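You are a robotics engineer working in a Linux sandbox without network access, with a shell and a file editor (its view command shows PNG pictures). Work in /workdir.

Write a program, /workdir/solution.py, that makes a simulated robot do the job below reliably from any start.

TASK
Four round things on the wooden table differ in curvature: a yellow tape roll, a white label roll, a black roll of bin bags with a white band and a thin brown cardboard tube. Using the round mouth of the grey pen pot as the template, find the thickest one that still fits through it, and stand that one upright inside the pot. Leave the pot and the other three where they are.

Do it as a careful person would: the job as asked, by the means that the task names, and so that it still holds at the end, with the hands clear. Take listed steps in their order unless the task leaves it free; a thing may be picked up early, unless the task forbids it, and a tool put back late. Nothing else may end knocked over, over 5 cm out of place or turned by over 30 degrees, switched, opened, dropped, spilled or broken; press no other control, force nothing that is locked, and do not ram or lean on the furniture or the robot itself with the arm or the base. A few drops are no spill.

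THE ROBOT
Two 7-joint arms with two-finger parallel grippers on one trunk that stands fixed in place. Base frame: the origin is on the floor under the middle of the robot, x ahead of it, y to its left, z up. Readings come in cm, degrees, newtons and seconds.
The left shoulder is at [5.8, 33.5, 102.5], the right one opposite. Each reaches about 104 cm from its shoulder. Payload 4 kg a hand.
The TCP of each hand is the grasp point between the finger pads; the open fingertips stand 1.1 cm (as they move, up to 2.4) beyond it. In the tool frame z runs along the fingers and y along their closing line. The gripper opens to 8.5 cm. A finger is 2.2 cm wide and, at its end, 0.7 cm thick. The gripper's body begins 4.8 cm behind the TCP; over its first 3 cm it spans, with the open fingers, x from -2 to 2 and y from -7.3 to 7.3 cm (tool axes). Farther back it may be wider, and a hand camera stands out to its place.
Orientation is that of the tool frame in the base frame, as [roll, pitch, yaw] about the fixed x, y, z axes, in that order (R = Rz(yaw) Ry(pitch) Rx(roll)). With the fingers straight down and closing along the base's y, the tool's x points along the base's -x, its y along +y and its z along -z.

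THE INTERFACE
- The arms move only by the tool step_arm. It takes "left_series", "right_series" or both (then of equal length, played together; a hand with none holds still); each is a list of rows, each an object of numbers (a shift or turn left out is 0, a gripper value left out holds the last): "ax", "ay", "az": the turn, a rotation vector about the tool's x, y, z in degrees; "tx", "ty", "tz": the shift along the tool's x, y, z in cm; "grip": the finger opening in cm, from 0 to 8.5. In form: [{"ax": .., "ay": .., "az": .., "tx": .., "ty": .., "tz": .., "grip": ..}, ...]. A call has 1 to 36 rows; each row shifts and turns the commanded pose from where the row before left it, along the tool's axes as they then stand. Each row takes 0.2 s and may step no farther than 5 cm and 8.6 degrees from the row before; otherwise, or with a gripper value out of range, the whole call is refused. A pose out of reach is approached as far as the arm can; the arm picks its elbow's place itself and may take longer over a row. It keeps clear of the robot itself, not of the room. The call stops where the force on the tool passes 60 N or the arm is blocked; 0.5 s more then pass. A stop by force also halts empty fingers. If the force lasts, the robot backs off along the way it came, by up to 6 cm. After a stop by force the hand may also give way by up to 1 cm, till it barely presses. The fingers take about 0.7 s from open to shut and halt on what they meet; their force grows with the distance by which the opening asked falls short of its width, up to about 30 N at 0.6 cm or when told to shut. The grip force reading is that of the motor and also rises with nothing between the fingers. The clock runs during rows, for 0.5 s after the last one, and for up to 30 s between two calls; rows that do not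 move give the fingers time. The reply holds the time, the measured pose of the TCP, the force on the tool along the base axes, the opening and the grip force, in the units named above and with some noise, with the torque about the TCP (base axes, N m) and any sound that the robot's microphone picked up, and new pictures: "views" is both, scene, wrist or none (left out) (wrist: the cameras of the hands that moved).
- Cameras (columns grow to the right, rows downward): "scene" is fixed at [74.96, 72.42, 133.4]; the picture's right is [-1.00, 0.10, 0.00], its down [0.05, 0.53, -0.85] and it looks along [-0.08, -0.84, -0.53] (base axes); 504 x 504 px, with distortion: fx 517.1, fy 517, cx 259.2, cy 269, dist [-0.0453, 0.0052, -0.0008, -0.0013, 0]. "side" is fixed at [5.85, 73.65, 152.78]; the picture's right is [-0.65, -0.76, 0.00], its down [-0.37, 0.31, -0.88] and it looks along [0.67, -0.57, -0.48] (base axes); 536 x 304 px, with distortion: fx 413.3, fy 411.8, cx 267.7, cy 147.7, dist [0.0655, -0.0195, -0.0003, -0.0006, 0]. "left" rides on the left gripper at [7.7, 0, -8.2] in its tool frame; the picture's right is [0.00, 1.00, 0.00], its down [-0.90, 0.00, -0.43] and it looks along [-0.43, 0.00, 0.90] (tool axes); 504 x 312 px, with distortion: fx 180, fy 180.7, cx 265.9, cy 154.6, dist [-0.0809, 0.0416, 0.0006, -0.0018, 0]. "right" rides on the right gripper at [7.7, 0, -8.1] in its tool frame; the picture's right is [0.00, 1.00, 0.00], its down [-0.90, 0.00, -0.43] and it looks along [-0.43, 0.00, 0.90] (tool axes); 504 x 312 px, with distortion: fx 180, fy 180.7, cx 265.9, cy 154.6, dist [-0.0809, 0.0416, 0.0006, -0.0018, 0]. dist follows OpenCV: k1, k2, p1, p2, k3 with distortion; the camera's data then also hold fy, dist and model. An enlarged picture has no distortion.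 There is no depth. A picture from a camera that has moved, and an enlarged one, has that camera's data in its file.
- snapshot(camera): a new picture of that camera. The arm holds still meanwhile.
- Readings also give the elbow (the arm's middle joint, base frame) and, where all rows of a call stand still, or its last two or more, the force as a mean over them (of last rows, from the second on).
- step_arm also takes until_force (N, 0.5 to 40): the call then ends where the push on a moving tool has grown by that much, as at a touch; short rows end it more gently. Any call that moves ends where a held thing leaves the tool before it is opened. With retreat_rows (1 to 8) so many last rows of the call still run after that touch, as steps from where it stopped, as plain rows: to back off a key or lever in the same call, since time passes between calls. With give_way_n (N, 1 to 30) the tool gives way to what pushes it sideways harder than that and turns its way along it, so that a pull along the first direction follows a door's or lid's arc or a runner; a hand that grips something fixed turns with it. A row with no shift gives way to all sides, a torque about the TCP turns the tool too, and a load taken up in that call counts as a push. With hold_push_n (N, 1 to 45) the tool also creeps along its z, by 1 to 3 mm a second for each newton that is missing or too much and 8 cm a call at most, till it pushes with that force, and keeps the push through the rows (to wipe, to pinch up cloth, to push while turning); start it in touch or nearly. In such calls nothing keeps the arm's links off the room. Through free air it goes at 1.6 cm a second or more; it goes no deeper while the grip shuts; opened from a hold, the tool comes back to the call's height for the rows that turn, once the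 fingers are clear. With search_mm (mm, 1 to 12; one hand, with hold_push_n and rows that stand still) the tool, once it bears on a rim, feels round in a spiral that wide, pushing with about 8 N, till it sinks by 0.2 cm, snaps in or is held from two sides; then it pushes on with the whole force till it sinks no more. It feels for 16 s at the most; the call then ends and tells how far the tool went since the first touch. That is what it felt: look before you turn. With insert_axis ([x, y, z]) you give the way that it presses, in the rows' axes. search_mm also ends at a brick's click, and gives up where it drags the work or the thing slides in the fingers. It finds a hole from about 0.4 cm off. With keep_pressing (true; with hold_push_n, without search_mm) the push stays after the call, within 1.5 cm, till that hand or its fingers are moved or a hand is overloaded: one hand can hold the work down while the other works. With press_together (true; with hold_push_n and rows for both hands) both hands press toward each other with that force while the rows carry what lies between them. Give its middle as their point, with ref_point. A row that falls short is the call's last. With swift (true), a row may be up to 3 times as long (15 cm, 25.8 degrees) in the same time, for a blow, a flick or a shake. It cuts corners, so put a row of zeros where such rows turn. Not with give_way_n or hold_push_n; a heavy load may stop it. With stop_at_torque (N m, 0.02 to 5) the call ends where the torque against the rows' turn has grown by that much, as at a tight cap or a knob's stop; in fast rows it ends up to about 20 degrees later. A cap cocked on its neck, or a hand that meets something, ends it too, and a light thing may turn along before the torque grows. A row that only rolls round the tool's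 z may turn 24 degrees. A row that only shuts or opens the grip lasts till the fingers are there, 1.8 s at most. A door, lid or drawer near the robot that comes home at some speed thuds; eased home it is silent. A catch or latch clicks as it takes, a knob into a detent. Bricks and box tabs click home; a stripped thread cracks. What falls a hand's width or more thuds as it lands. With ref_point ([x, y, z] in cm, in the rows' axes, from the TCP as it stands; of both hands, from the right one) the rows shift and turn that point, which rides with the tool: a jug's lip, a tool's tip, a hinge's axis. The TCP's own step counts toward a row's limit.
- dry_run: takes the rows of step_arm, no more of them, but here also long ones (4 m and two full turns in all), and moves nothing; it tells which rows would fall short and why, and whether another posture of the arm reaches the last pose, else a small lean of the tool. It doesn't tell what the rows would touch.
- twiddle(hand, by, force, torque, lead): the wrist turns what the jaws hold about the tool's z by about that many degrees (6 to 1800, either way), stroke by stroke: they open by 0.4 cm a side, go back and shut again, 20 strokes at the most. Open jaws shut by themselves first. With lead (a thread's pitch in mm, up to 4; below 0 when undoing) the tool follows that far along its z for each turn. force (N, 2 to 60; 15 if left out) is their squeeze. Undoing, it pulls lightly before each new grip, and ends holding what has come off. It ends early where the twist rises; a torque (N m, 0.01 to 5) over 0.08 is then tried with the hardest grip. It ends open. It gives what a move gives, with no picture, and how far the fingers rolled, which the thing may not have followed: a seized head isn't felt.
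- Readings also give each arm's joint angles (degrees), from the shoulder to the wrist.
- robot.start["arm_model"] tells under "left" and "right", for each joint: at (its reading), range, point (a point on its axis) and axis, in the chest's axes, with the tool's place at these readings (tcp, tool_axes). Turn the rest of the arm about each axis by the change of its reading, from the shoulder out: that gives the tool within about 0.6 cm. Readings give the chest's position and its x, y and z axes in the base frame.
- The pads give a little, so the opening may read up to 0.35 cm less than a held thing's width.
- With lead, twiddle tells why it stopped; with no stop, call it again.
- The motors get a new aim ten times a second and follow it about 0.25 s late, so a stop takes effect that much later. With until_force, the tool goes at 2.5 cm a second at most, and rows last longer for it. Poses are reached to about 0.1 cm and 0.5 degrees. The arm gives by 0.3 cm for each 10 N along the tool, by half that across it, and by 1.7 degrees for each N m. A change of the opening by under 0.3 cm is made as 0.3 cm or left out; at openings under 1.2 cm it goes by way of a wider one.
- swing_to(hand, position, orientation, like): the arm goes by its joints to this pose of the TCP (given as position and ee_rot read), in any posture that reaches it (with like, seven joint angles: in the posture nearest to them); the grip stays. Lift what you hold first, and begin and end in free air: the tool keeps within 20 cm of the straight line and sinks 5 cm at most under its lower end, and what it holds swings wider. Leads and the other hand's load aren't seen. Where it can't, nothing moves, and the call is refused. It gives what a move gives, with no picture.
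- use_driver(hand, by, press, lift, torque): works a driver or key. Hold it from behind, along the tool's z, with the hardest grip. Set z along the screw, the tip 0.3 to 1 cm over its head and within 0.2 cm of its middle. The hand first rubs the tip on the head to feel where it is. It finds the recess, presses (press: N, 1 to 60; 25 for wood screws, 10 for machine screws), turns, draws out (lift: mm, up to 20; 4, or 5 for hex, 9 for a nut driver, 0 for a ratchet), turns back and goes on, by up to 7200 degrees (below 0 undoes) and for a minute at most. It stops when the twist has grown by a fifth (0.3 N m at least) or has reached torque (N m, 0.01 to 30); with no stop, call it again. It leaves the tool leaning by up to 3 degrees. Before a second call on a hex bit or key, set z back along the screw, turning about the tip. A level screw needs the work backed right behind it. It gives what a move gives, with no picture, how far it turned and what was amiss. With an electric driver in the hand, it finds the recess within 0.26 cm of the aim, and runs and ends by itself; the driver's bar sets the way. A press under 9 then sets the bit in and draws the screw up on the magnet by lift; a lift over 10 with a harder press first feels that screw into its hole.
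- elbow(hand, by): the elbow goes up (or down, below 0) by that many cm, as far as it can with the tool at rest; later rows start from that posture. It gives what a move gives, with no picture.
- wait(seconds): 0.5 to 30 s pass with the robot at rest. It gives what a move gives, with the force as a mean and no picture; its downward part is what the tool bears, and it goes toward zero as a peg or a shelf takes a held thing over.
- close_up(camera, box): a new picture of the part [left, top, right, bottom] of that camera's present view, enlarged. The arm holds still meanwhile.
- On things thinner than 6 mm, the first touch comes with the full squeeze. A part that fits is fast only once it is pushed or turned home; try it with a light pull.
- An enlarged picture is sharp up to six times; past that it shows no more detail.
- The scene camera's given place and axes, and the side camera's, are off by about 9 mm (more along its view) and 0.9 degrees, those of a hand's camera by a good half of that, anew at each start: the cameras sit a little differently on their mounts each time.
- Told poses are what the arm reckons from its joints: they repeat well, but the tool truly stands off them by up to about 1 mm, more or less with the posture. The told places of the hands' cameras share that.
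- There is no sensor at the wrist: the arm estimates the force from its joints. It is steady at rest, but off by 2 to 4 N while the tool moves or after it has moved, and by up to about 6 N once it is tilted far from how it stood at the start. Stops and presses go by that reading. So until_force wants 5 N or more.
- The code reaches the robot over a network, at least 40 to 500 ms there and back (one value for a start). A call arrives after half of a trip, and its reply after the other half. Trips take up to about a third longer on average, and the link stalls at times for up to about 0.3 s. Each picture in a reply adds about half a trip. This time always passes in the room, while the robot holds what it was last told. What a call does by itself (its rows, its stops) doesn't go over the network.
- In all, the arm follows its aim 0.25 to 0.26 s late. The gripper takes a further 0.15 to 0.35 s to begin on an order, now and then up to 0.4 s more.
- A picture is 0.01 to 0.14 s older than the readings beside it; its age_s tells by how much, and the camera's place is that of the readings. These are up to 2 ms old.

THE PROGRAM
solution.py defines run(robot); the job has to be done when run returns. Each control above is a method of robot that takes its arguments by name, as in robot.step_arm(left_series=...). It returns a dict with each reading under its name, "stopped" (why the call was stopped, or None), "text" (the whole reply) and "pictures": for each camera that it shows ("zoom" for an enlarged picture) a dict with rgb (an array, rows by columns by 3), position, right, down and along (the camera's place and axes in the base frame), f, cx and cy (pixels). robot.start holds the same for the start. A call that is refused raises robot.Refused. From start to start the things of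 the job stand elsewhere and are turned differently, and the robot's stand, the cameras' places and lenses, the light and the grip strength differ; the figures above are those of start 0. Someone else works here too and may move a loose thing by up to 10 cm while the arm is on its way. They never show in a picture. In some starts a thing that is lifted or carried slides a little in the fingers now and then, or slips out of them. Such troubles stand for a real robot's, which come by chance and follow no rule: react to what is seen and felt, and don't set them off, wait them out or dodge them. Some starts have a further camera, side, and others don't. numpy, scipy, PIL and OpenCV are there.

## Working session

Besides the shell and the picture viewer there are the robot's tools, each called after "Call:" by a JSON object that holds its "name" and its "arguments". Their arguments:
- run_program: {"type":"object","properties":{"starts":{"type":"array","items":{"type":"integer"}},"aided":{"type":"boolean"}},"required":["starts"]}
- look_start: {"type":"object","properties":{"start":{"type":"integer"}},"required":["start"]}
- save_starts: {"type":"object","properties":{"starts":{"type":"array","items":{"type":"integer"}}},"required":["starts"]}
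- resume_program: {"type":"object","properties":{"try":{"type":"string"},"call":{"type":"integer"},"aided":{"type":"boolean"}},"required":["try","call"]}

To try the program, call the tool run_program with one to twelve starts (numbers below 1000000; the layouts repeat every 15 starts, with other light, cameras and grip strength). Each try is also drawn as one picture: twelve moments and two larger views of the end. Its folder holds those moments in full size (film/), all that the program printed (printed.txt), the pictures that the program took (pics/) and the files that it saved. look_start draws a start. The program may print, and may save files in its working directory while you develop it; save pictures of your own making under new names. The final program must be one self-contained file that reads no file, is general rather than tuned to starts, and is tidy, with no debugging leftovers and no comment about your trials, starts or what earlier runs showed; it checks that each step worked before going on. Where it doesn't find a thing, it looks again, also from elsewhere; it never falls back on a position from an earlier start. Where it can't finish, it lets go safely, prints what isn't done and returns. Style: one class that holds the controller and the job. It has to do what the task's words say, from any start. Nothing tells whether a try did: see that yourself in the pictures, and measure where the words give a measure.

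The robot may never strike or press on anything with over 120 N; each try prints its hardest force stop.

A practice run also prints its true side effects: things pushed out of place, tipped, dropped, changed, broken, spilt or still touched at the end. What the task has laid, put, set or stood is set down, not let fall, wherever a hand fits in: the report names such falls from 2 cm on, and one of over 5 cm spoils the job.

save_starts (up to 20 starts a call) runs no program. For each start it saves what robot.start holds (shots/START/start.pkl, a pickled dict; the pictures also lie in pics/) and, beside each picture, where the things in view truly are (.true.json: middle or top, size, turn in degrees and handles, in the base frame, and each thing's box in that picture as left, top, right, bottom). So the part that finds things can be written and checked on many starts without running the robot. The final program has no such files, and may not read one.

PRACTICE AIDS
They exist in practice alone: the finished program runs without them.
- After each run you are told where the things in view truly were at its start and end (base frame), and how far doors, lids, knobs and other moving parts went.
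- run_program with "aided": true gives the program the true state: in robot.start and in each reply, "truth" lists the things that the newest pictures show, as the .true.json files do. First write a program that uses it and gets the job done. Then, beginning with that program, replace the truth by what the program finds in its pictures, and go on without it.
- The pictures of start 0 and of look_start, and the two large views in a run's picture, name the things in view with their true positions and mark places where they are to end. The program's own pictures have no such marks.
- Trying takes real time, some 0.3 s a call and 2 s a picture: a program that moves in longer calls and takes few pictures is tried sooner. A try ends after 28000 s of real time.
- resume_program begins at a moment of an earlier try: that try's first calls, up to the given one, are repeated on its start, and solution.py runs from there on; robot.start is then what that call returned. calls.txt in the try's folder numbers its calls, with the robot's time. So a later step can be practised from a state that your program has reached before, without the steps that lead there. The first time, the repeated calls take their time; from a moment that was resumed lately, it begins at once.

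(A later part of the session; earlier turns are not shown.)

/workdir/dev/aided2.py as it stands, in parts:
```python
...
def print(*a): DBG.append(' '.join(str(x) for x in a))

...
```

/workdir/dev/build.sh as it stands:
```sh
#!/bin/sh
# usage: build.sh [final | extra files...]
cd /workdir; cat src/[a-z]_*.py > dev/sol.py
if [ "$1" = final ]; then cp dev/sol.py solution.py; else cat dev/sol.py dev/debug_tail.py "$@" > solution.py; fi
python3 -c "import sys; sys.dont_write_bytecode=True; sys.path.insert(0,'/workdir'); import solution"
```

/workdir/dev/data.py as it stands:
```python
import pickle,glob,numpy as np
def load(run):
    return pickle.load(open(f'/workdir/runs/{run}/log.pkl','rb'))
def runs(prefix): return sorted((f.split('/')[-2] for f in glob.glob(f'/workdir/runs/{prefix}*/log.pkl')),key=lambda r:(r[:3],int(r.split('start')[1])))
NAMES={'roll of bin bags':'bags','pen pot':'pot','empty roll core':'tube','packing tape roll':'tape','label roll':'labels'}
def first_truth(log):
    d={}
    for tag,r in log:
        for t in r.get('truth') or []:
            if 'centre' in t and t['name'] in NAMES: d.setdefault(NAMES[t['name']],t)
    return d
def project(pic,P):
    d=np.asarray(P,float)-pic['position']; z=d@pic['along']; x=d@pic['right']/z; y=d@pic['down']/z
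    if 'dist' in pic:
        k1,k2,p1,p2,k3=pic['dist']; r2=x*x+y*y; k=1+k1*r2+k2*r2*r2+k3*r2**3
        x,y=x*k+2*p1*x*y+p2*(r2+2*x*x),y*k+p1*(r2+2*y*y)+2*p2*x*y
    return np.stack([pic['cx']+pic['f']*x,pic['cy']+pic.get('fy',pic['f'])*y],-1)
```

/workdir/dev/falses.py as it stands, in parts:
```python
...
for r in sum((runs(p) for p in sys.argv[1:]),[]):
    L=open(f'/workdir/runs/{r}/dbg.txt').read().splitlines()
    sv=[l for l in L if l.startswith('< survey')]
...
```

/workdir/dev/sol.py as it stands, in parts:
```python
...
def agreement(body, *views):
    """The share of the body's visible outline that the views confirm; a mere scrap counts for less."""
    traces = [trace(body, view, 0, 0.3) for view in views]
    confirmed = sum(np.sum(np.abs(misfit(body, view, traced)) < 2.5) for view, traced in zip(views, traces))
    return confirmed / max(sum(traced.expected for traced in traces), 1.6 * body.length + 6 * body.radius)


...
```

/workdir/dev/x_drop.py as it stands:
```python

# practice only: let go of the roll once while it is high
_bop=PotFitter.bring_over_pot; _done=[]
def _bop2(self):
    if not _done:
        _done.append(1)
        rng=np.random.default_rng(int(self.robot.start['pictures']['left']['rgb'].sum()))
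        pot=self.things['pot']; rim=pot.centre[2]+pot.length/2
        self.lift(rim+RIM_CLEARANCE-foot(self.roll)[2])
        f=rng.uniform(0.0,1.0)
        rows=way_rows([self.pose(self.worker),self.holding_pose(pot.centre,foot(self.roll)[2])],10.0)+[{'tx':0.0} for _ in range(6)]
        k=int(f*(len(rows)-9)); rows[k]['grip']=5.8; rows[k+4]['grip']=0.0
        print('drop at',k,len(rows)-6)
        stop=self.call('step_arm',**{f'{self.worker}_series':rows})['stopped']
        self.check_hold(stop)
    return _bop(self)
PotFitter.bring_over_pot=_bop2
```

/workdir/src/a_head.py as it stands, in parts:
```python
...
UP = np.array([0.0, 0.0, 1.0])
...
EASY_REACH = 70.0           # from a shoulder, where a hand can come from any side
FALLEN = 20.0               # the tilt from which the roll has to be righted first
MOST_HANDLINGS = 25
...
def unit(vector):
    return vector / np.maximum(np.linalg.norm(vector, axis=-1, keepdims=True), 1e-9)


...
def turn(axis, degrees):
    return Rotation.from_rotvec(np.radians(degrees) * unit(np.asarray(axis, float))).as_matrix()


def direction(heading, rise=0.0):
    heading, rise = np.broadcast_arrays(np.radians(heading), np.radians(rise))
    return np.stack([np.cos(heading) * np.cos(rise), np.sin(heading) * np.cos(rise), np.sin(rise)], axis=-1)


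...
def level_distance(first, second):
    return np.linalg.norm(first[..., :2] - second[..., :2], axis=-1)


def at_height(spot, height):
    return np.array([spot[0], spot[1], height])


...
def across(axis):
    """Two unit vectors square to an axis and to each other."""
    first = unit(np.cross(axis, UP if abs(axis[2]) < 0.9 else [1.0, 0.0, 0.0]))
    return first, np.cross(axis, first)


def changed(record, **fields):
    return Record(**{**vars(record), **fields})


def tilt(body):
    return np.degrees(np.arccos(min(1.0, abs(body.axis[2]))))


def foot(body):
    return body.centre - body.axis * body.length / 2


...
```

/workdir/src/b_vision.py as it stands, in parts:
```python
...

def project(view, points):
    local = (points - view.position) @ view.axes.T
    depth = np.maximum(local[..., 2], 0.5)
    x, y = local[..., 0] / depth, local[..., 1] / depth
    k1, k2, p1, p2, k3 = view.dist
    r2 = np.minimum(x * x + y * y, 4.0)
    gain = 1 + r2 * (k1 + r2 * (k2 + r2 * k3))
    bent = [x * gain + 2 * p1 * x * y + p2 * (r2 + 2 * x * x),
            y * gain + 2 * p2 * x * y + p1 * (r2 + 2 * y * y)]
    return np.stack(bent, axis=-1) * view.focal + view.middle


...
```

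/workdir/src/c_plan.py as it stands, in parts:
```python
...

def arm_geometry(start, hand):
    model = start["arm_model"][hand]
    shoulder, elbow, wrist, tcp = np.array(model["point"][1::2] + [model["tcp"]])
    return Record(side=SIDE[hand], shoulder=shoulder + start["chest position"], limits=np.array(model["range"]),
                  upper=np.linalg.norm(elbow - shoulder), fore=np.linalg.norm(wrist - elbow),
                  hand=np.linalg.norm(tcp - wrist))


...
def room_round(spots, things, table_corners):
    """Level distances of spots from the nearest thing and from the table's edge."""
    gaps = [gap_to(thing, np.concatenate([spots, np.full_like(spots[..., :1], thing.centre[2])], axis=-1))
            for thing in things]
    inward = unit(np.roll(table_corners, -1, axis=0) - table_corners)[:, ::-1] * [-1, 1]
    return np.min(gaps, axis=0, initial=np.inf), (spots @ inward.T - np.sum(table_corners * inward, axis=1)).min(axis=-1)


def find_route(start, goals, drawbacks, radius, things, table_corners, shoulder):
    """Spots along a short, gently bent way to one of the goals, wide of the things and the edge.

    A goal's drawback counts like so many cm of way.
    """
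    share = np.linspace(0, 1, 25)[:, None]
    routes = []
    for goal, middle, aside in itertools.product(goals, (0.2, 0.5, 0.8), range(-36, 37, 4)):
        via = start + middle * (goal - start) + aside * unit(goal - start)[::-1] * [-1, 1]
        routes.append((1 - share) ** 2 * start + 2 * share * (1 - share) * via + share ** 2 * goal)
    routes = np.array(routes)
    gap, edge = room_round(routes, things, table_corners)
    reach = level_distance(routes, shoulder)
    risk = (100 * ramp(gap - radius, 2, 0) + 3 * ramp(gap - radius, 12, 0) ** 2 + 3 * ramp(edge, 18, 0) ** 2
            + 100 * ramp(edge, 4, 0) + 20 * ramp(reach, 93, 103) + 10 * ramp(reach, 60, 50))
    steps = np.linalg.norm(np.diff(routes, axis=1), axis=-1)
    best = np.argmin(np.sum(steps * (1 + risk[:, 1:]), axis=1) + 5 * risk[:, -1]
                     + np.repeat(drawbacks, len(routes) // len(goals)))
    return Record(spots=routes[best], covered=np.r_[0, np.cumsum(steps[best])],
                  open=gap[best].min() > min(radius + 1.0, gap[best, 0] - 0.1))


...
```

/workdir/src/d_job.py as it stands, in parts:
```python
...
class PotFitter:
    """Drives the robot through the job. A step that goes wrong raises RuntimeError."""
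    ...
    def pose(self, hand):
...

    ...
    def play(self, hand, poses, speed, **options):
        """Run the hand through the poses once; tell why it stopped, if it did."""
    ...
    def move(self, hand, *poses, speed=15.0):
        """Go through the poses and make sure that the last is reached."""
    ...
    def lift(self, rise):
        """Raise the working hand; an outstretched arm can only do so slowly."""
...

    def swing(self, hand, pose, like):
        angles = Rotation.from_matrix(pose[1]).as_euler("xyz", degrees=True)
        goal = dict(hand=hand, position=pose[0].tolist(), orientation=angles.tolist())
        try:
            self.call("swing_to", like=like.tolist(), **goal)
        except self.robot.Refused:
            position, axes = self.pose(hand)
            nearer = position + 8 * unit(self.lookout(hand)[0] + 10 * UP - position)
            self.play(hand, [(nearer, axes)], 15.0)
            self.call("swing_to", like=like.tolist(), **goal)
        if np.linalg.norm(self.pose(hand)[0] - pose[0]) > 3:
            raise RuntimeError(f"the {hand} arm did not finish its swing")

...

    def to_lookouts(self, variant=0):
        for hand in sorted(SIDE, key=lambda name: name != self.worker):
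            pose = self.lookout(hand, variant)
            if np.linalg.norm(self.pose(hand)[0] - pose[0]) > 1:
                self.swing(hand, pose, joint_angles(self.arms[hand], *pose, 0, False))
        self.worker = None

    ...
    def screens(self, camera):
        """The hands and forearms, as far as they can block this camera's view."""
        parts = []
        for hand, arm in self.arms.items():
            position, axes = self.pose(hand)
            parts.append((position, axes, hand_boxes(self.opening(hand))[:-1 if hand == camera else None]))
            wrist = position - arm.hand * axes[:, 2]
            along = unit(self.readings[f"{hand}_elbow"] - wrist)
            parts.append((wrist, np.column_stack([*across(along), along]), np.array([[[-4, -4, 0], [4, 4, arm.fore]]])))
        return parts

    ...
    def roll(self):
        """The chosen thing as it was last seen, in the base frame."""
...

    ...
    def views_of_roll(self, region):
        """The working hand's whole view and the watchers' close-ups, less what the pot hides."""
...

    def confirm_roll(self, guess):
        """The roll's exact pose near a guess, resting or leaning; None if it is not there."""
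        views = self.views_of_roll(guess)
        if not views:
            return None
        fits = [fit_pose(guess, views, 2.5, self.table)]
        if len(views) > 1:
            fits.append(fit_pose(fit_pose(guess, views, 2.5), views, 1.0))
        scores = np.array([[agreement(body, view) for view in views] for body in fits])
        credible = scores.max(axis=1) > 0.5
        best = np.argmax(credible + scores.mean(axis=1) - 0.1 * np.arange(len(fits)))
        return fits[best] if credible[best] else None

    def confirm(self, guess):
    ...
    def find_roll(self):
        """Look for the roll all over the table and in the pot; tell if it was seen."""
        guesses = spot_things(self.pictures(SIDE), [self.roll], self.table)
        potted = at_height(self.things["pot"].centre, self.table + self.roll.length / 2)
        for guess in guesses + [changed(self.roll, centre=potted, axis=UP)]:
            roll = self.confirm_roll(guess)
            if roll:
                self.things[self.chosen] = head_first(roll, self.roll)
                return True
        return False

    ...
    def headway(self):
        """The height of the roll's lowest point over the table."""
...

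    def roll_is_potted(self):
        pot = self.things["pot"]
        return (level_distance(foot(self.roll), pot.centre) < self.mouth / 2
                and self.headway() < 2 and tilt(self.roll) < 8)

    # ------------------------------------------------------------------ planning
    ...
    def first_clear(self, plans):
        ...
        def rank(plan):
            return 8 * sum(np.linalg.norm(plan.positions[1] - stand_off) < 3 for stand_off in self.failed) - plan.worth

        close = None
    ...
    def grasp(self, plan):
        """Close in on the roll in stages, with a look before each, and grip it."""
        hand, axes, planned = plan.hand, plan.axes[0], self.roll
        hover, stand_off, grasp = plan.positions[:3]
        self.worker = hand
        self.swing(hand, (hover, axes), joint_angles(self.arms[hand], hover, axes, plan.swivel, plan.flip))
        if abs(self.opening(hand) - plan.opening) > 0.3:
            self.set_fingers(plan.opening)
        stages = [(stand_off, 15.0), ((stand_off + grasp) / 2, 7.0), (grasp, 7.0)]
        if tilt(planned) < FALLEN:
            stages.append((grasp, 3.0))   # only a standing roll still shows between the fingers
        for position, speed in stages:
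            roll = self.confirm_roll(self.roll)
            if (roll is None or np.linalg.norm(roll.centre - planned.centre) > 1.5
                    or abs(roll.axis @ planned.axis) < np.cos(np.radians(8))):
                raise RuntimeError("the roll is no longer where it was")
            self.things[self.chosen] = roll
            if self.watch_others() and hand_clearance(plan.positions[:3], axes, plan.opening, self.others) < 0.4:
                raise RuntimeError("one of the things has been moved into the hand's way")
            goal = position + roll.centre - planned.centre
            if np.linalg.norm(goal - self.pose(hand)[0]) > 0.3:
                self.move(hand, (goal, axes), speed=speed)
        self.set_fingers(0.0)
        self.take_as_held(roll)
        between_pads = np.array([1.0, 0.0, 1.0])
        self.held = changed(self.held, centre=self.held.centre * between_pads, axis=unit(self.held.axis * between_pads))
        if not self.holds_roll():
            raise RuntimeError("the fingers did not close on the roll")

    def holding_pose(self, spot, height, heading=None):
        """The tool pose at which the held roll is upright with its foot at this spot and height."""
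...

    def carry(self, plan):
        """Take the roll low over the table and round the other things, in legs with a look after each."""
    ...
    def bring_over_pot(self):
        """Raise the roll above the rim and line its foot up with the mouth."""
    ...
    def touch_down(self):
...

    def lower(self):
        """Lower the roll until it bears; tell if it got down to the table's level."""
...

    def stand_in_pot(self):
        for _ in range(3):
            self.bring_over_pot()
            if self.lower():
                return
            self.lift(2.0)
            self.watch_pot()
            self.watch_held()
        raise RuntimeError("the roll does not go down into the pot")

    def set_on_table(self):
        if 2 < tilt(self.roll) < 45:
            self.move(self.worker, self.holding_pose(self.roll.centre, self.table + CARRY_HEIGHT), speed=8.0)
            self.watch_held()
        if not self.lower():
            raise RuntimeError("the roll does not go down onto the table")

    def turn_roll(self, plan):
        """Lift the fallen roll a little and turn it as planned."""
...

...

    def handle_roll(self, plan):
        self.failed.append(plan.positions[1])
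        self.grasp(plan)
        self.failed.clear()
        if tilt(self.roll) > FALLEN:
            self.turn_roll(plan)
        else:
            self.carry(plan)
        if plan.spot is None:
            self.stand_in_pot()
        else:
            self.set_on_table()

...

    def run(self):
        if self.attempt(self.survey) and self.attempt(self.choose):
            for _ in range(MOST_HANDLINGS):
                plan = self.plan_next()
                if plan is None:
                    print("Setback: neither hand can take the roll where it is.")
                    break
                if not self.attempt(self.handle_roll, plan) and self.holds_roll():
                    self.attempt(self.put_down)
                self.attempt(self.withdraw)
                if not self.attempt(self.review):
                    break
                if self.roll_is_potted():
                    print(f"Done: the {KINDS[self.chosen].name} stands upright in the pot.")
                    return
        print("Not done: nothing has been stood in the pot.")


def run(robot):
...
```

```bash
cd /workdir && python3 - <<'E'
def edit(p,pairs):
    s=open(p).read()
    for a,b in pairs:
        assert s.count(a)==1,(p,a,s.count(a))
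        s=s.replace(a,b)
    open(p,'w').write(s)
edit('src/c_plan.py',[
("open=gap[best].min() > min(radius + 1.0, gap[best, 0] - 0.1))","open=gap[best].min() > np.clip(gap[best, 0] - 0.1, radius - 0.5, radius + 1.0))"),
("""    return np.min(gaps, axis=0, initial=np.inf), (spots @ inward.T - np.sum(table_corners * inward, axis=1)).min(axis=-1)
""","""    inside = spots @ inward.T - np.sum(table_corners * inward, axis=1)
    return np.min(gaps, axis=0, initial=np.inf), inside.min(axis=-1)
"""),
("def arm_geometry(start, hand):\n",'def arm_geometry(start, hand):\n    """An arm\'s shoulder, joint ranges and link lengths, from the robot\'s own model."""\n'),
])
edit('src/b_vision.py',[
("def project(view, points):\n",'def project(view, points):\n    """The pixels at which points show, lens distortion included."""\n'),
])
edit('src/d_job.py',[
("""            parts.append((wrist, np.column_stack([*across(along), along]), np.array([[[-4, -4, 0], [4, 4, arm.fore]]])))
""","""            forearm = np.array([[[-4, -4, 0], [4, 4, arm.fore]]])
            parts.append((wrist, np.column_stack([*across(along), along]), forearm))
"""),
("""            return 8 * sum(np.linalg.norm(plan.positions[1] - stand_off) < 3 for stand_off in self.failed) - plan.worth
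""","""            repeats = sum(np.linalg.norm(plan.positions[1] - stand_off) < 3 for stand_off in self.failed)
            return 8 * repeats - plan.worth
"""),
("""        between_pads = np.array([1.0, 0.0, 1.0])
        self.held = changed(self.held, centre=self.held.centre * between_pads, axis=unit(self.held.axis * between_pads))
""","""        midway = np.array([1.0, 0.0, 1.0])   # the pads have centred it along their closing line
        self.held = changed(self.held, centre=self.held.centre * midway, axis=unit(self.held.axis * midway))
"""),
("""    def roll_is_potted(self):
        pot = self.things["pot"]
        return (level_distance(foot(self.roll), pot.centre) < self.mouth / 2
                and self.headway() < 2 and tilt(self.roll) < 8)
""","""    def foot_in_pot(self):
        return level_distance(foot(self.roll), self.things["pot"].centre) < self.mouth / 2 and self.headway() < 2
"""),
("if self.roll_is_potted():","if self.foot_in_pot() and tilt(self.roll) < UPRIGHT:"),
("""            self.turn_roll(plan)
        else:
            self.carry(plan)
""","""            self.turn_roll(plan)
        elif not self.foot_in_pot():
            self.carry(plan)
"""),
("    def handle_roll(self, plan):\n",'    def handle_roll(self, plan):\n        """Take the roll and bring it to rest where the plan says: on the table or in the pot."""\n'),
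("    def swing(self, hand, pose, like):\n",'    def swing(self, hand, pose, like):\n        """Go to a pose through free air; where no way is found, try again from a little higher."""\n'),
("    def to_lookouts(self, variant=0):\n",'    def to_lookouts(self, variant=0):\n        """Take both hands to their lookouts, the working one first."""\n'),
("    def stand_in_pot(self):\n",'    def stand_in_pot(self):\n        """Lower the roll through the mouth; if it bears on the rim, line it up again."""\n'),
("    def set_on_table(self):\n",'    def set_on_table(self):\n        """Lower the roll onto the table, plumb if it is to stand."""\n'),
("    def run(self):\n",'    def run(self):\n        """Measure, choose, and handle the roll until both cameras see it upright in the pot."""\n'),
('print("Not done: nothing has been stood in the pot.")','print("Not done: nothing is seen standing upright in the pot.")'),
])
edit('src/a_head.py',[
("FALLEN = 20.0 ","UPRIGHT = 8.0               # the most tilt at which the roll counts as upright\nFALLEN = 20.0 "),
])
E
cat > dev/x_rim.py <<'E'

# practice only: leave the roll once on the pot's rim or leaning in the pot
_sip=PotFitter.stand_in_pot; _done=[]
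def _sip2(self):
    if _done: return _sip(self)
    _done.append(1)
    rng=np.random.default_rng(int(self.robot.start['pictures']['left']['rgb'].sum()))
    self.bring_over_pot(); pot=self.things['pot']; d=direction(rng.uniform(0,360))
    if rng.random()<0.5:
        print('on rim')
        self.move(self.worker,self.holding_pose(pot.centre+3.55*d,foot(self.roll)[2]),speed=8.0); self.touch_down()
    else:
        print('leaning'); self.lower(); self.lift(0.8)
        p,a=self.pose(self.worker); R=turn(np.cross(UP,d),13); c=at_height(pot.centre,self.table+5.3)
        self.play(self.worker,[(c+R@(p-at_height(self.roll.centre,c[2])),R@a)],3.0)
        globals()['UPRIGHT']=-1
_rv=PotFitter.plan_next
def _rv2(self):
    globals()['UPRIGHT']=8.0; return _rv(self)
PotFitter.stand_in_pot=_sip2; PotFitter.plan_next=_rv2
E
dev/build.sh dev/x_rim.py
```

```text
(no output)
```

Call:
{"name": "run_program", "arguments": {"starts": [203,204,205,206,207,208,209,211,212,213], "aided": true}}

```text
start 203: the program ran to its end; ended at 176 s after 133 calls; force stops 0; side effects: none; picture: runs/018_start203/film.png
truly, at the start (base frame, cm): roll of bin bags middle [75.5, 26.7, 84.9], turned 161.0 degrees; pen pot top [85.2, -26.4, 75.8], turned 165.0 degrees; empty roll core middle [68.1, -6.0, 77.0], turned -93.0 degrees; pen pot middle [85.2, -26.4, 80.3], turned 165.0 degrees
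truly, at the end (base frame, cm): roll of bin bags middle [85.1, -26.3, 85.3], turned 123.0 degrees; pen pot top [85.1, -26.4, 75.8], turned 165.0 degrees
The mouth is 7.6 cm wide; the roll of bin bags 5.2, the label roll 8.2, the tape roll 10.8, the cardboard tube 3.0.
The thickest that fits is the roll of bin bags.
leaning
Done: the roll of bin bags stands upright in the pot.

start 204: the program ran to its end; ended at 164 s after 137 calls; force stops 0; side effects: none; picture: runs/018_start204/film.png
truly, at the start (base frame, cm): roll of bin bags middle [91.1, -9.7, 84.9], turned 178.0 degrees; pen pot top [69.2, -10.4, 75.8], turned -166.0 degrees; empty roll core middle [71.2, -0.2, 77.0], turned -94.0 degrees; pen pot middle [69.2, -10.4, 80.3], turned -166.0 degrees
truly, at the end (base frame, cm): roll of bin bags middle [69.4, -10.4, 85.3], turned -169.0 degrees; pen pot top [69.2, -10.5, 75.8], turned -166.0 degrees
The mouth is 7.6 cm wide; the roll of bin bags 5.1, the label roll 8.2, the tape roll 10.8, the cardboard tube 3.1.
The thickest that fits is the roll of bin bags.
on rim
Done: the roll of bin bags stands upright in the pot.

start 205: the program ran to its end; ended at 151 s after 137 calls; force stops 0; side effects: none; picture: runs/018_start205/film.png
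truly, at the start (base frame, cm): roll of bin bags middle [70.5, 19.1, 84.9], turned 50.0 degrees; pen pot top [87.1, -22.2, 75.8], turned -90.0 degrees; empty roll core middle [68.8, 0.2, 77.0], turned -89.0 degrees; pen pot middle [87.1, -22.2, 80.3], turned -90.0 degrees
truly, at the end (base frame, cm): roll of bin bags middle [87.0, -22.4, 85.3], turned 25.0 degrees; pen pot top [87.0, -22.2, 75.8], turned -90.0 degrees
The mouth is 7.6 cm wide; the roll of bin bags 5.2, the label roll 8.2, the tape roll 10.8, the cardboard tube 3.1.
The thickest that fits is the roll of bin bags.
leaning
Done: the roll of bin bags stands upright in the pot.

start 206: the program ran to its end; ended at 228 s after 135 calls; force stops 0; side effects: none; picture: runs/018_start206/film.png
truly, at the start (base frame, cm): roll of bin bags middle [62.1, 5.7, 84.9], turned -93.0 degrees; pen pot top [60.2, -26.3, 75.8], turned -138.0 degrees; pen pot middle [60.2, -26.3, 80.3], turned -138.0 degrees; empty roll core middle [65.6, -11.5, 77.0], turned -96.0 degrees
truly, at the end (base frame, cm): roll of bin bags middle [60.3, -26.1, 85.3], turned -109.0 degrees; pen pot top [60.1, -26.3, 75.8], turned -138.0 degrees; pen pot middle [60.1, -26.3, 80.3], turned -138.0 degrees
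The mouth is 7.6 cm wide; the roll of bin bags 5.3, the label roll 8.3, the tape roll 10.8, the cardboard tube 3.1.
The thickest that fits is the roll of bin bags.
leaning
Done: the roll of bin bags stands upright in the pot.

start 207: the program ran to its end; ended at 177 s after 143 calls; force stops 0; side effects: none; picture: runs/018_start207/film.png
truly, at the start (base frame, cm): roll of bin bags middle [85.9, 11.8, 84.9], turned 27.0 degrees; pen pot top [91.9, -15.7, 75.8], turned 132.0 degrees; empty roll core middle [69.8, 4.3, 77.0], turned -86.0 degrees
truly, at the end (base frame, cm): roll of bin bags middle [91.9, -15.8, 85.3], turned 14.0 degrees; pen pot top [91.8, -15.7, 75.8], turned 132.0 degrees
The mouth is 7.5 cm wide; the roll of bin bags 5.1, the label roll 8.2, the tape roll 10.7, the cardboard tube 3.1.
The thickest that fits is the roll of bin bags.
on rim
Done: the roll of bin bags stands upright in the pot.

start 208: the program ran to its end; ended at 185 s after 135 calls; force stops 0; side effects: none; picture: runs/018_start208/film.png
truly, at the start (base frame, cm): roll of bin bags middle [89.8, 14.8, 84.9], turned -163.0 degrees; pen pot top [89.7, -39.3, 75.8], turned 96.0 degrees; empty roll core middle [70.7, -5.9, 77.0], turned -96.0 degrees; pen pot middle [89.7, -39.3, 80.3], turned 96.0 degrees
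truly, at the end (base frame, cm): roll of bin bags middle [89.7, -39.3, 85.3], turned 152.0 degrees; pen pot top [89.7, -39.4, 75.8], turned 96.0 degrees
The mouth is 7.5 cm wide; the roll of bin bags 5.1, the label roll 8.2, the tape roll 10.7, the cardboard tube 3.1.
The thickest that fits is the roll of bin bags.
leaning
Done: the roll of bin bags stands upright in the pot.

start 209: the program ran to its end; ended at 175 s after 131 calls; force stops 0; side effects: none; picture: runs/018_start209/film.png
truly, at the start (base frame, cm): roll of bin bags middle [76.6, -15.8, 84.9], turned 114.0 degrees; pen pot top [70.3, -28.8, 75.8], turned 48.0 degrees; empty roll core middle [63.0, -1.7, 77.0], turned -91.0 degrees; pen pot middle [70.3, -28.8, 80.3], turned 48.0 degrees
truly, at the end (base frame, cm): roll of bin bags middle [70.3, -28.9, 85.3], turned 108.0 degrees; pen pot top [70.3, -28.8, 75.8], turned 48.0 degrees
The mouth is 7.6 cm wide; the roll of bin bags 5.2, the label roll 8.2, the tape roll 10.8, the cardboard tube 3.1.
The thickest that fits is the roll of bin bags.
on rim
Done: the roll of bin bags stands upright in the pot.

start 211: the program ran to its end; ended at 325 s after 205 calls; force stops 0; side effects: none; picture: runs/018_start211/film.png
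truly, at the start (base frame, cm): roll of bin bags middle [68.8, 31.9, 84.9], turned -42.0 degrees; pen pot top [82.0, -11.3, 75.8], turned 46.0 degrees; empty roll core middle [70.2, 4.0, 77.0], turned -88.0 degrees
truly, at the end (base frame, cm): roll of bin bags middle [82.0, -11.3, 85.3], turned -28.0 degrees; pen pot top [82.0, -11.2, 75.8], turned 46.0 degrees
The mouth is 7.5 cm wide; the roll of bin bags 5.2, the label roll 8.2, the tape roll 10.7, the cardboard tube 3.1.
The thickest that fits is the roll of bin bags.
on rim
Setback: the roll is no longer where it was.
Setback: the roll is no longer where it was.
Done: the roll of bin bags stands upright in the pot.

start 212: the program ran to its end; ended at 155 s after 140 calls; force stops 0; side effects: none; picture: runs/018_start212/film.png
truly, at the start (base frame, cm): roll of bin bags middle [92.3, 14.1, 84.9], turned 142.0 degrees; pen pot top [74.8, -30.5, 75.8], turned -40.0 degrees; pen pot middle [74.8, -30.5, 80.3], turned -40.0 degrees; empty roll core middle [67.6, 0.7, 77.0], turned -90.0 degrees
truly, at the end (base frame, cm): roll of bin bags middle [75.0, -30.6, 85.3], turned 107.0 degrees; pen pot top [74.8, -30.5, 75.8], turned -40.0 degrees
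The mouth is 7.5 cm wide; the roll of bin bags 5.1, the label roll 8.2, the tape roll 10.7, the cardboard tube 3.0.
The thickest that fits is the roll of bin bags.
on rim
Done: the roll of bin bags stands upright in the pot.

start 213: the program ran to its end; ended at 212 s after 126 calls; force stops 0; side effects: none; picture: runs/018_start213/film.png
truly, at the start (base frame, cm): roll of bin bags middle [76.9, 20.1, 84.9], turned 173.0 degrees; pen pot top [80.4, 9.5, 75.8], turned -174.0 degrees; empty roll core middle [62.8, 3.4, 77.0], turned -85.0 degrees; pen pot middle [80.4, 9.5, 80.3], turned -174.0 degrees
truly, at the end (base frame, cm): roll of bin bags middle [80.3, 9.4, 85.3], turned 172.0 degrees; pen pot top [80.5, 9.6, 75.8], turned -174.0 degrees
The mouth is 7.6 cm wide; the roll of bin bags 5.2, the label roll 8.3, the tape roll 10.9, the cardboard tube 3.1.
The thickest that fits is the roll of bin bags.
leaning
Done: the roll of bin bags stands upright in the pot.
```

```bash
cd /workdir && for n in 203 204 205 206 207 208 209 211 212 213; do echo == $n; grep -A5 -m1 "^> find_roll" runs/018_start$n/dbg.txt | grep "confirm_roll" | cut -c1-150; done; echo; grep -A75 -m1 "^> find_roll" runs/018_start211/dbg.txt | grep "confirm_roll\|^!\|find_roll" | cut -c1-150
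```

```text
== 203
> confirm_roll <bags [ 86.   -27.    85.02] tilt 0.0 head 0>
< confirm_roll <bags [ 85.76 -26.97  85.35] tilt 0.8 head -13> agree [0.63 0.9  0.98 0.98] TRUE ([85.8, -27.0, 85.3], 0)
== 204
> confirm_roll <bags [ 72.   -23.    84.73] tilt 0.0 head 0>
< confirm_roll None agree [0.36 0.   0.38 0.  ] TRUE ([66.2, -12.5, 94.7], 0)
> confirm_roll <bags [ 69.35 -10.49  84.73] tilt 0.0 head 0>
< confirm_roll <bags [ 66.33 -12.42  94.45] tilt 0.5 head 39> agree [0.   0.13 0.87 0.85] TRUE ([66.2, -12.5, 94.7], 0)
== 205
> confirm_roll <bags [ 88.   -22.    85.12] tilt 0.0 head 0>
< confirm_roll <bags [ 87.8  -22.51  85.16] tilt 0.0 head 22> agree [0.91 0.93 0.98 0.98] TRUE ([87.9, -22.4, 85.3], 0)
== 206
> confirm_roll <bags [ 60.   -25.    85.28] tilt 0.0 head 0>
< confirm_roll <bags [ 59.74 -25.78  85.52] tilt 0.8 head 9> agree [0.76 0.69 0.87 0.79] TRUE ([60.1, -25.7, 85.3], 0)
== 207
> confirm_roll <bags [100.   -14.    85.02] tilt 0.0 head 0>
< confirm_roll None agree [0.   0.36 0.   0.39] TRUE ([88.8, -17.4, 94.7], 0)
> confirm_roll <bags [ 91.85 -15.7   85.02] tilt 0.0 head 0>
< confirm_roll <bags [ 88.84 -17.4   94.54] tilt 0.2 head -65> agree [0.   0.16 0.97 0.86] TRUE ([88.8, -17.4, 94.7], 0)
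== 208
> confirm_roll <bags [ 91.   -41.    84.82] tilt 0.0 head 0>
< confirm_roll <bags [ 89.99 -40.41  84.85] tilt 0.0 head -1> agree [0.96 0.93 0.98 0.93] TRUE ([89.9, -40.2, 85.3], 0)
== 209
> confirm_roll <bags [ 80.   -31.    85.01] tilt 0.0 head 0>
< confirm_roll <bags [ 72.77 -31.33  94.85] tilt 0.2 head 46> agree [0.   0.34 0.97 0.9 ] TRUE ([72.8, -31.2, 94.7], 0)
== 211
> confirm_roll <bags [90.   -2.   84.68] tilt 0.0 head 0>
< confirm_roll <bags [92.93 -0.15 80.96] tilt 21.2 head 35> agree [0.   0.39 0.   0.51] TRUE ([80.4, -8.3, 94.7], 0)
== 212
> confirm_roll <bags [ 79.   -27.    84.91] tilt 0.0 head 0>
< confirm_roll <bags [ 72.37 -28.21  94.61] tilt 0.7 head -7> agree [0.   0.4  0.92 0.92] TRUE ([72.4, -28.3, 94.7], 0)
== 213
> confirm_roll <bags [81.    9.   84.92] tilt 0.0 head 0>
< confirm_roll <bags [80.05  8.69 85.28] tilt 0.7 head 71> agree [0.67 0.61 0.98 0.98] TRUE ([80.0, 8.8, 85.3], 0)

> find_roll 
> confirm_roll <bags [90.   -2.   84.68] tilt 0.0 head 0>
< confirm_roll <bags [92.93 -0.15 80.96] tilt 21.2 head 35> agree [0.   0.39 0.   0.51] TRUE ([80.4, -8.3, 94.7], 0)
< find_roll True 
> confirm_roll <bags [92.93 -0.15 80.96] tilt 21.2 head 35>
< confirm_roll None agree [0.   0.   0.   0.08] TRUE ([80.4, -8.3, 94.7], 0)
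! grasp RuntimeError('the roll is no longer where it was')
> find_roll 
> confirm_roll <bags [90.   -2.   84.68] tilt 0.0 head 0>
< confirm_roll None agree [0.   0.39 0.   0.45] TRUE ([80.4, -8.3, 94.7], 0)
> confirm_roll <bags [ 82.16 -11.28  84.68] tilt 0.0 head 0>
< confirm_roll None agree [0.   0.   0.19 0.1 ] TRUE ([80.4, -8.3, 94.7], 0)
< find_roll False 
> find_roll 
> confirm_roll <bags [ 86.   -13.    84.68] tilt 0.0 head 0>
< confirm_roll <bags [81.5  -8.82 93.25] tilt 1.8 head -82> agree [0.35 0.   0.55 0.05] TRUE ([80.4, -8.3, 94.7], 0)
< find_roll True 
> confirm_roll <bags [81.5  -8.82 93.25] tilt 1.8 head -82>
< confirm_roll <bags [80.88 -7.91 94.26] tilt 2.3 head 48> agree [0.35 0.   0.89 0.28] TRUE ([80.4, -8.3, 94.7], 0)
> confirm_roll <bags [80.88 -7.91 94.26] tilt 2.3 head 48>
< confirm_roll <bags [80.59 -8.14 94.45] tilt 0.3 head 79> agree [0.21 0.   0.85 0.88] TRUE ([80.4, -8.3, 94.7], 0)
! grasp RuntimeError('the roll is no longer where it was')
> find_roll 
> confirm_roll <bags [90.   -2.   84.68] tilt 0.0 head 0>
< confirm_roll None agree [0.   0.4  0.   0.45] TRUE ([80.4, -8.3, 94.7], 0)
> confirm_roll <bags [ 82.16 -11.28  84.68] tilt 0.0 head 0>
< confirm_roll None agree [0.   0.   0.19 0.08] TRUE ([80.4, -8.3, 94.7], 0)
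< find_roll False 
> find_roll 
> confirm_roll <bags [ 86.   -13.    84.68] tilt 0.0 head 0>
< confirm_roll <bags [80.8  -8.28 94.08] tilt 0.8 head -14> agree [0.35 0.   0.83 0.85] TRUE ([80.4, -8.3, 94.7], 0)
< find_roll True 
> confirm_roll <bags [80.8  -8.28 94.08] tilt 0.8 head -14>
< confirm_roll <bags [80.58 -8.22 94.58] tilt 0.7 head 100> agree [0.49 0.   0.85 0.61] TRUE ([80.4, -8.3, 94.7], 0)
> confirm_roll <bags [80.58 -8.22 94.58] tilt 0.7 head 100>
< confirm_roll <bags [80.63 -8.21 94.42] tilt 0.4 head 108> agree [0.   0.   0.83 0.92] TRUE ([80.4, -8.3, 94.7], 0)
> confirm_roll <bags [80.63 -8.21 94.42] tilt 0.4 head 108>
```

```bash
cd /workdir && python3 - <<'E'
import sys,re,numpy as np; sys.path.insert(0,'dev')
from data import *
A=[]
for r in sum((runs(p) for p in '015 017 018'.split()),[]):
    for l in open(f'runs/{r}/dbg.txt'):
        m=re.match(r'< confirm_roll <bags \[(.*?)\] tilt (\S+).*agree \[(.*?)\] TRUE \((\[.*\])',l)
        if m:
            a=np.array(m[3].split(),float)
            if len(a)==4: A.append((round(a.reshape(2,2).mean(1).max(),2),r,m[2],a,round(np.linalg.norm(np.array(m[1].split(),float)-eval(m[4])),1)))
for a in sorted(A,key=lambda a:a[0])[:12]: print(*a)
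def edit(p,pairs):
    s=open(p).read()
    for a,b in pairs:
        assert s.count(a)==1,(p,a,s.count(a))
        s=s.replace(a,b)
    open(p,'w').write(s)
edit('src/d_job.py',[
("""        views = self.views_of_roll(guess)
        if not views:
            return None
""","""        views = self.views_of_roll(guess)
"""),
("""        scores = np.array([[agreement(body, view) for view in views] for body in fits])
        credible = scores.max(axis=1) > 0.5
        best = np.argmax(credible + scores.mean(axis=1) - 0.1 * np.arange(len(fits)))
        return fits[best] if credible[best] else None
""","""        scores = [agreement(body, *views) - doubt for body, doubt in zip(fits, (0.0, 0.1))]
        return fits[np.argmax(scores)] if max(scores) > 0.45 else None
"""),
('''"""Look for the roll all over the table and in the pot; tell if it was seen."""''','''"""Look for the roll all over the table, in the pot and on its rim; tell if it was seen."""'''),
("""        potted = at_height(self.things["pot"].centre, self.table + self.roll.length / 2)
        for guess in guesses + [changed(self.roll, centre=potted, axis=UP)]:
""","""        pot = self.things["pot"]
        for level in (self.table, self.table + pot.length):
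            guesses.append(changed(self.roll, centre=at_height(pot.centre, level + self.roll.length / 2), axis=UP))
        for guess in guesses:
"""),
])
E
dev/build.sh dev/x_drop.py
```

```text
0.26 018_start211 21.2 [0.   0.39 0.   0.51] 20.3
0.3 018_start211 1.8 [0.35 0.   0.55 0.05] 1.9
0.51 018_start208 0.0 [0.39 0.5  0.76 0.26] 0.5
0.53 018_start206 0.0 [0.56 0.41 0.63 0.43] 0.4
0.55 018_start213 2.3 [0.2  0.61 0.63 0.48] 0.4
0.56 015_start191 0.0 [0.71 0.42 0.7  0.37] 0.3
0.57 018_start206 2.1 [0.17 0.65 0.56 0.58] 0.2
0.58 017_start202 0.1 [0.29 0.87 0.23 0.85] 0.3
0.58 018_start211 2.3 [0.35 0.   0.89 0.28] 0.8
0.6 015_start190 0.4 [0.36 0.54 0.58 0.63] 0.3
0.6 015_start191 0.1 [0.67 0.5  0.63 0.57] 0.6
0.6 018_start205 1.5 [0.35 0.59 0.61 0.59] 0.4
```

Call:
{"name": "run_program", "arguments": {"starts": [126,161,214,215,216,217,218,219,220,221,222,223], "aided": true}}

```text
start 126: the program ran to its end; ended at 330 s after 194 calls; force stops 0; side effects: none; picture: runs/019_start126/film.png
truly, at the start (base frame, cm): roll of bin bags middle [86.4, 0.5, 84.9], turned -95.0 degrees; pen pot top [85.9, -16.2, 75.8], turned 157.0 degrees; empty roll core middle [66.4, -9.7, 77.0], turned -95.0 degrees
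truly, at the end (base frame, cm): roll of bin bags middle [85.8, -16.2, 85.3], turned -177.0 degrees; pen pot top [85.9, -16.2, 75.8], turned 157.0 degrees
The mouth is 7.5 cm wide; the roll of bin bags 5.1, the label roll 8.2, the tape roll 10.7, the cardboard tube 3.1.
The thickest that fits is the roll of bin bags.
drop at 1 8
Setback: the roll slipped out of the fingers.
Done: the roll of bin bags stands upright in the pot.

start 161: the program ran to its end; ended at 303 s after 212 calls; force stops 0; side effects: none; picture: runs/019_start161/film.png
truly, at the start (base frame, cm): roll of bin bags middle [62.1, 5.7, 84.9], turned -93.0 degrees; pen pot top [60.2, -26.3, 75.8], turned -138.0 degrees; pen pot middle [60.2, -26.3, 80.3], turned -138.0 degrees; empty roll core middle [65.6, -11.5, 77.0], turned -96.0 degrees
truly, at the end (base frame, cm): roll of bin bags middle [59.8, -26.5, 85.3], turned -6.0 degrees; pen pot top [59.8, -26.3, 75.8], turned -140.0 degrees; pen pot middle [59.8, -26.3, 80.3], turned -140.0 degrees
The mouth is 7.6 cm wide; the roll of bin bags 5.2, the label roll 8.2, the tape roll 10.8, the cardboard tube 3.0.
The thickest that fits is the roll of bin bags.
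drop at 3 9
Setback: the roll slipped out of the fingers.
Done: the roll of bin bags stands upright in the pot.

start 214: the program ran to its end; ended at 233 s after 145 calls; force stops 0; side effects: none; picture: runs/019_start214/film.png
truly, at the start (base frame, cm): roll of bin bags middle [74.6, 34.0, 84.9], turned -80.0 degrees; pen pot top [80.3, -12.6, 75.8], turned 96.0 degrees; empty roll core middle [65.1, 1.2, 77.0], turned -87.0 degrees; pen pot middle [80.3, -12.6, 80.3], turned 96.0 degrees
truly, at the end (base frame, cm): roll of bin bags middle [90.5, -13.8, 78.0], turned -133.0 degrees; pen pot top [80.5, -13.5, 75.8], turned 91.0 degrees
The mouth is 7.5 cm wide; the roll of bin bags 5.1, the label roll 8.2, the tape roll 10.8, the cardboard tube 3.0.
The thickest that fits is the roll of bin bags.
Setback: the roll has slid down in the fingers.
Setback: the roll has slid down in the fingers.
drop at 2 8
Setback: the roll slipped out of the fingers.
Setback: neither hand can take the roll where it is.
Not done: nothing is seen standing upright in the pot.

start 215: the program ran to its end; ended at 246 s after 186 calls; force stops 0; side effects: none; picture: runs/019_start215/film.png
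truly, at the start (base frame, cm): roll of bin bags middle [93.6, 31.7, 84.9], turned 121.0 degrees; pen pot top [88.5, 14.0, 75.8], turned -128.0 degrees; empty roll core middle [64.7, 5.4, 77.0], turned -85.0 degrees
truly, at the end (base frame, cm): roll of bin bags middle [88.8, 13.4, 85.3], turned 17.0 degrees; pen pot top [88.7, 13.3, 75.8], turned -131.0 degrees
The mouth is 7.5 cm wide; the roll of bin bags 5.1, the label roll 8.1, the tape roll 10.7, the cardboard tube 3.1.
The thickest that fits is the roll of bin bags.
drop at 0 8
Setback: the roll slipped out of the fingers.
Done: the roll of bin bags stands upright in the pot.

start 216: the program ran to its end; ended at 250 s after 156 calls; force stops 0; side effects: none; picture: runs/019_start216/film.png
truly, at the start (base frame, cm): roll of bin bags middle [86.4, 0.5, 84.9], turned -95.0 degrees; pen pot top [85.9, -16.2, 75.8], turned 157.0 degrees; empty roll core middle [66.4, -9.7, 77.0], turned -95.0 degrees; pen pot middle [85.9, -16.2, 80.3], turned 157.0 degrees
truly, at the end (base frame, cm): roll of bin bags middle [86.2, -16.5, 85.3], turned 8.0 degrees; pen pot top [86.2, -16.5, 75.8], turned 157.0 degrees
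The mouth is 7.5 cm wide; the roll of bin bags 5.1, the label roll 8.2, the tape roll 10.7, the cardboard tube 3.1.
The thickest that fits is the roll of bin bags.
drop at 0 8
Setback: the roll slipped out of the fingers.
Done: the roll of bin bags stands upright in the pot.

start 217: the program ran to its end; ended at 147 s after 100 calls; force stops 0; side effects: none; picture: runs/019_start217/film.png
truly, at the start (base frame, cm): roll of bin bags middle [84.8, 28.7, 84.9], turned 130.0 degrees; pen pot top [80.2, -22.4, 75.8], turned -166.0 degrees; empty roll core middle [63.7, 3.8, 77.0], turned -85.0 degrees; pen pot middle [80.2, -22.4, 80.3], turned -166.0 degrees
truly, at the end (base frame, cm): roll of bin bags middle [80.6, -22.2, 85.3], turned 108.0 degrees; pen pot top [80.2, -22.4, 75.8], turned -166.0 degrees
The mouth is 7.5 cm wide; the roll of bin bags 5.1, the label roll 8.2, the tape roll 10.7, the cardboard tube 3.0.
The thickest that fits is the roll of bin bags.
drop at 4 8
Done: the roll of bin bags stands upright in the pot.

start 218: the program ran to its end; ended at 450 s after 338 calls; force stops 0; side effects: tape was pushed out of place; picture: runs/019_start218/film.png
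truly, at the start (base frame, cm): roll of bin bags middle [75.5, 26.8, 84.9], turned 161.0 degrees; pen pot top [85.3, -26.4, 75.8], turned 165.0 degrees; empty roll core middle [68.1, -6.0, 77.0], turned -93.0 degrees
truly, at the end (base frame, cm): roll of bin bags middle [85.4, -26.6, 85.3], turned -123.0 degrees; pen pot top [85.3, -26.4, 75.8], turned 165.0 degrees
The mouth is 7.5 cm wide; the roll of bin bags 5.1, the label roll 8.2, the tape roll 10.8, the cardboard tube 3.0.
The thickest that fits is the roll of bin bags.
Setback: the roll has slid down in the fingers.
drop at 3 8
Setback: the roll slipped out of the fingers.
Setback: the roll slipped out of the fingers.
Setback: the roll slipped out of the fingers.
Setback: the roll slipped out of the fingers.
Setback: the roll has slid down in the fingers.
Done: the roll of bin bags stands upright in the pot.

start 219: the program ran to its end; ended at 194 s after 156 calls; force stops 0; side effects: none; picture: runs/019_start219/film.png
truly, at the start (base frame, cm): roll of bin bags middle [91.1, -9.7, 84.9], turned 178.0 degrees; pen pot top [69.2, -10.4, 75.8], turned -166.0 degrees; empty roll core middle [71.2, -0.2, 77.0], turned -94.0 degrees; pen pot middle [69.2, -10.4, 80.3], turned -166.0 degrees
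truly, at the end (base frame, cm): roll of bin bags middle [67.4, -9.5, 85.3], turned 76.0 degrees; pen pot top [67.4, -9.4, 75.8], turned -173.0 degrees
The mouth is 7.7 cm wide; the roll of bin bags 5.1, the label roll 8.2, the tape roll 10.8, the cardboard tube 3.1.
The thickest that fits is the roll of bin bags.
drop at 2 8
Setback: the roll slipped out of the fingers.
Done: the roll of bin bags stands upright in the pot.

start 220: the program ran to its end; ended at 181 s after 140 calls; force stops 0; side effects: none; picture: runs/019_start220/film.png
truly, at the start (base frame, cm): roll of bin bags middle [70.5, 19.1, 84.9], turned 50.0 degrees; pen pot top [87.1, -22.2, 75.8], turned -90.0 degrees; empty roll core middle [68.8, 0.2, 77.0], turned -89.0 degrees; pen pot middle [87.1, -22.2, 80.3], turned -90.0 degrees
truly, at the end (base frame, cm): roll of bin bags middle [87.1, -23.1, 85.3], turned 24.0 degrees; pen pot top [87.2, -23.2, 75.8], turned -85.0 degrees
The mouth is 7.5 cm wide; the roll of bin bags 5.2, the label roll 8.1, the tape roll 10.7, the cardboard tube 3.0.
The thickest that fits is the roll of bin bags.
drop at 1 8
Setback: the roll slipped out of the fingers.
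Done: the roll of bin bags stands upright in the pot.

start 221: the program ran to its end; ended at 130 s after 107 calls; force stops 0; side effects: none; picture: runs/019_start221/film.png
truly, at the start (base frame, cm): roll of bin bags middle [62.1, 5.7, 84.9], turned -93.0 degrees; pen pot top [60.2, -26.3, 75.8], turned -138.0 degrees; pen pot middle [60.2, -26.3, 80.3], turned -138.0 degrees; empty roll core middle [65.6, -11.5, 77.0], turned -96.0 degrees
truly, at the end (base frame, cm): roll of bin bags middle [59.9, -26.6, 85.3], turned -105.0 degrees; pen pot top [60.1, -26.4, 75.8], turned -138.0 degrees; pen pot middle [60.1, -26.4, 80.3], turned -138.0 degrees
The mouth is 7.5 cm wide; the roll of bin bags 5.3, the label roll 8.2, the tape roll 10.8, the cardboard tube 3.1.
The thickest that fits is the roll of bin bags.
drop at 4 8
Done: the roll of bin bags stands upright in the pot.

start 222: the program ran to its end; ended at 162 s after 135 calls; force stops 0; side effects: none; picture: runs/019_start222/film.png
truly, at the start (base frame, cm): roll of bin bags middle [85.9, 11.8, 84.9], turned 27.0 degrees; pen pot top [91.9, -15.7, 75.8], turned 132.0 degrees; empty roll core middle [69.8, 4.3, 77.0], turned -86.0 degrees
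truly, at the end (base frame, cm): roll of bin bags middle [91.6, -15.1, 85.3], turned 14.0 degrees; pen pot top [91.8, -15.4, 75.8], turned 133.0 degrees
The mouth is 7.7 cm wide; the roll of bin bags 5.2, the label roll 8.3, the tape roll 10.8, the cardboard tube 3.1.
The thickest that fits is the roll of bin bags.
Setback: the roll has slid down in the fingers.
drop at 5 9
Done: the roll of bin bags stands upright in the pot.

start 223: the program ran to its end; ended at 301 s after 176 calls; force stops 0; side effects: none; picture: runs/019_start223/film.png
truly, at the start (base frame, cm): roll of bin bags middle [89.8, 14.8, 84.9], turned -163.0 degrees; pen pot top [89.7, -39.3, 75.8], turned 96.0 degrees; empty roll core middle [70.7, -5.9, 77.0], turned -96.0 degrees
truly, at the end (base frame, cm): roll of bin bags middle [89.8, -39.4, 85.3], turned 168.0 degrees; pen pot top [89.7, -39.3, 75.8], turned 96.0 degrees
The mouth is 7.5 cm wide; the roll of bin bags 5.1, the label roll 8.2, the tape roll 10.7, the cardboard tube 3.0.
The thickest that fits is the roll of bin bags.
Setback: the roll has slid down in the fingers.
Setback: the roll has slid down in the fingers.
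drop at 3 8
Done: the roll of bin bags stands upright in the pot.
```

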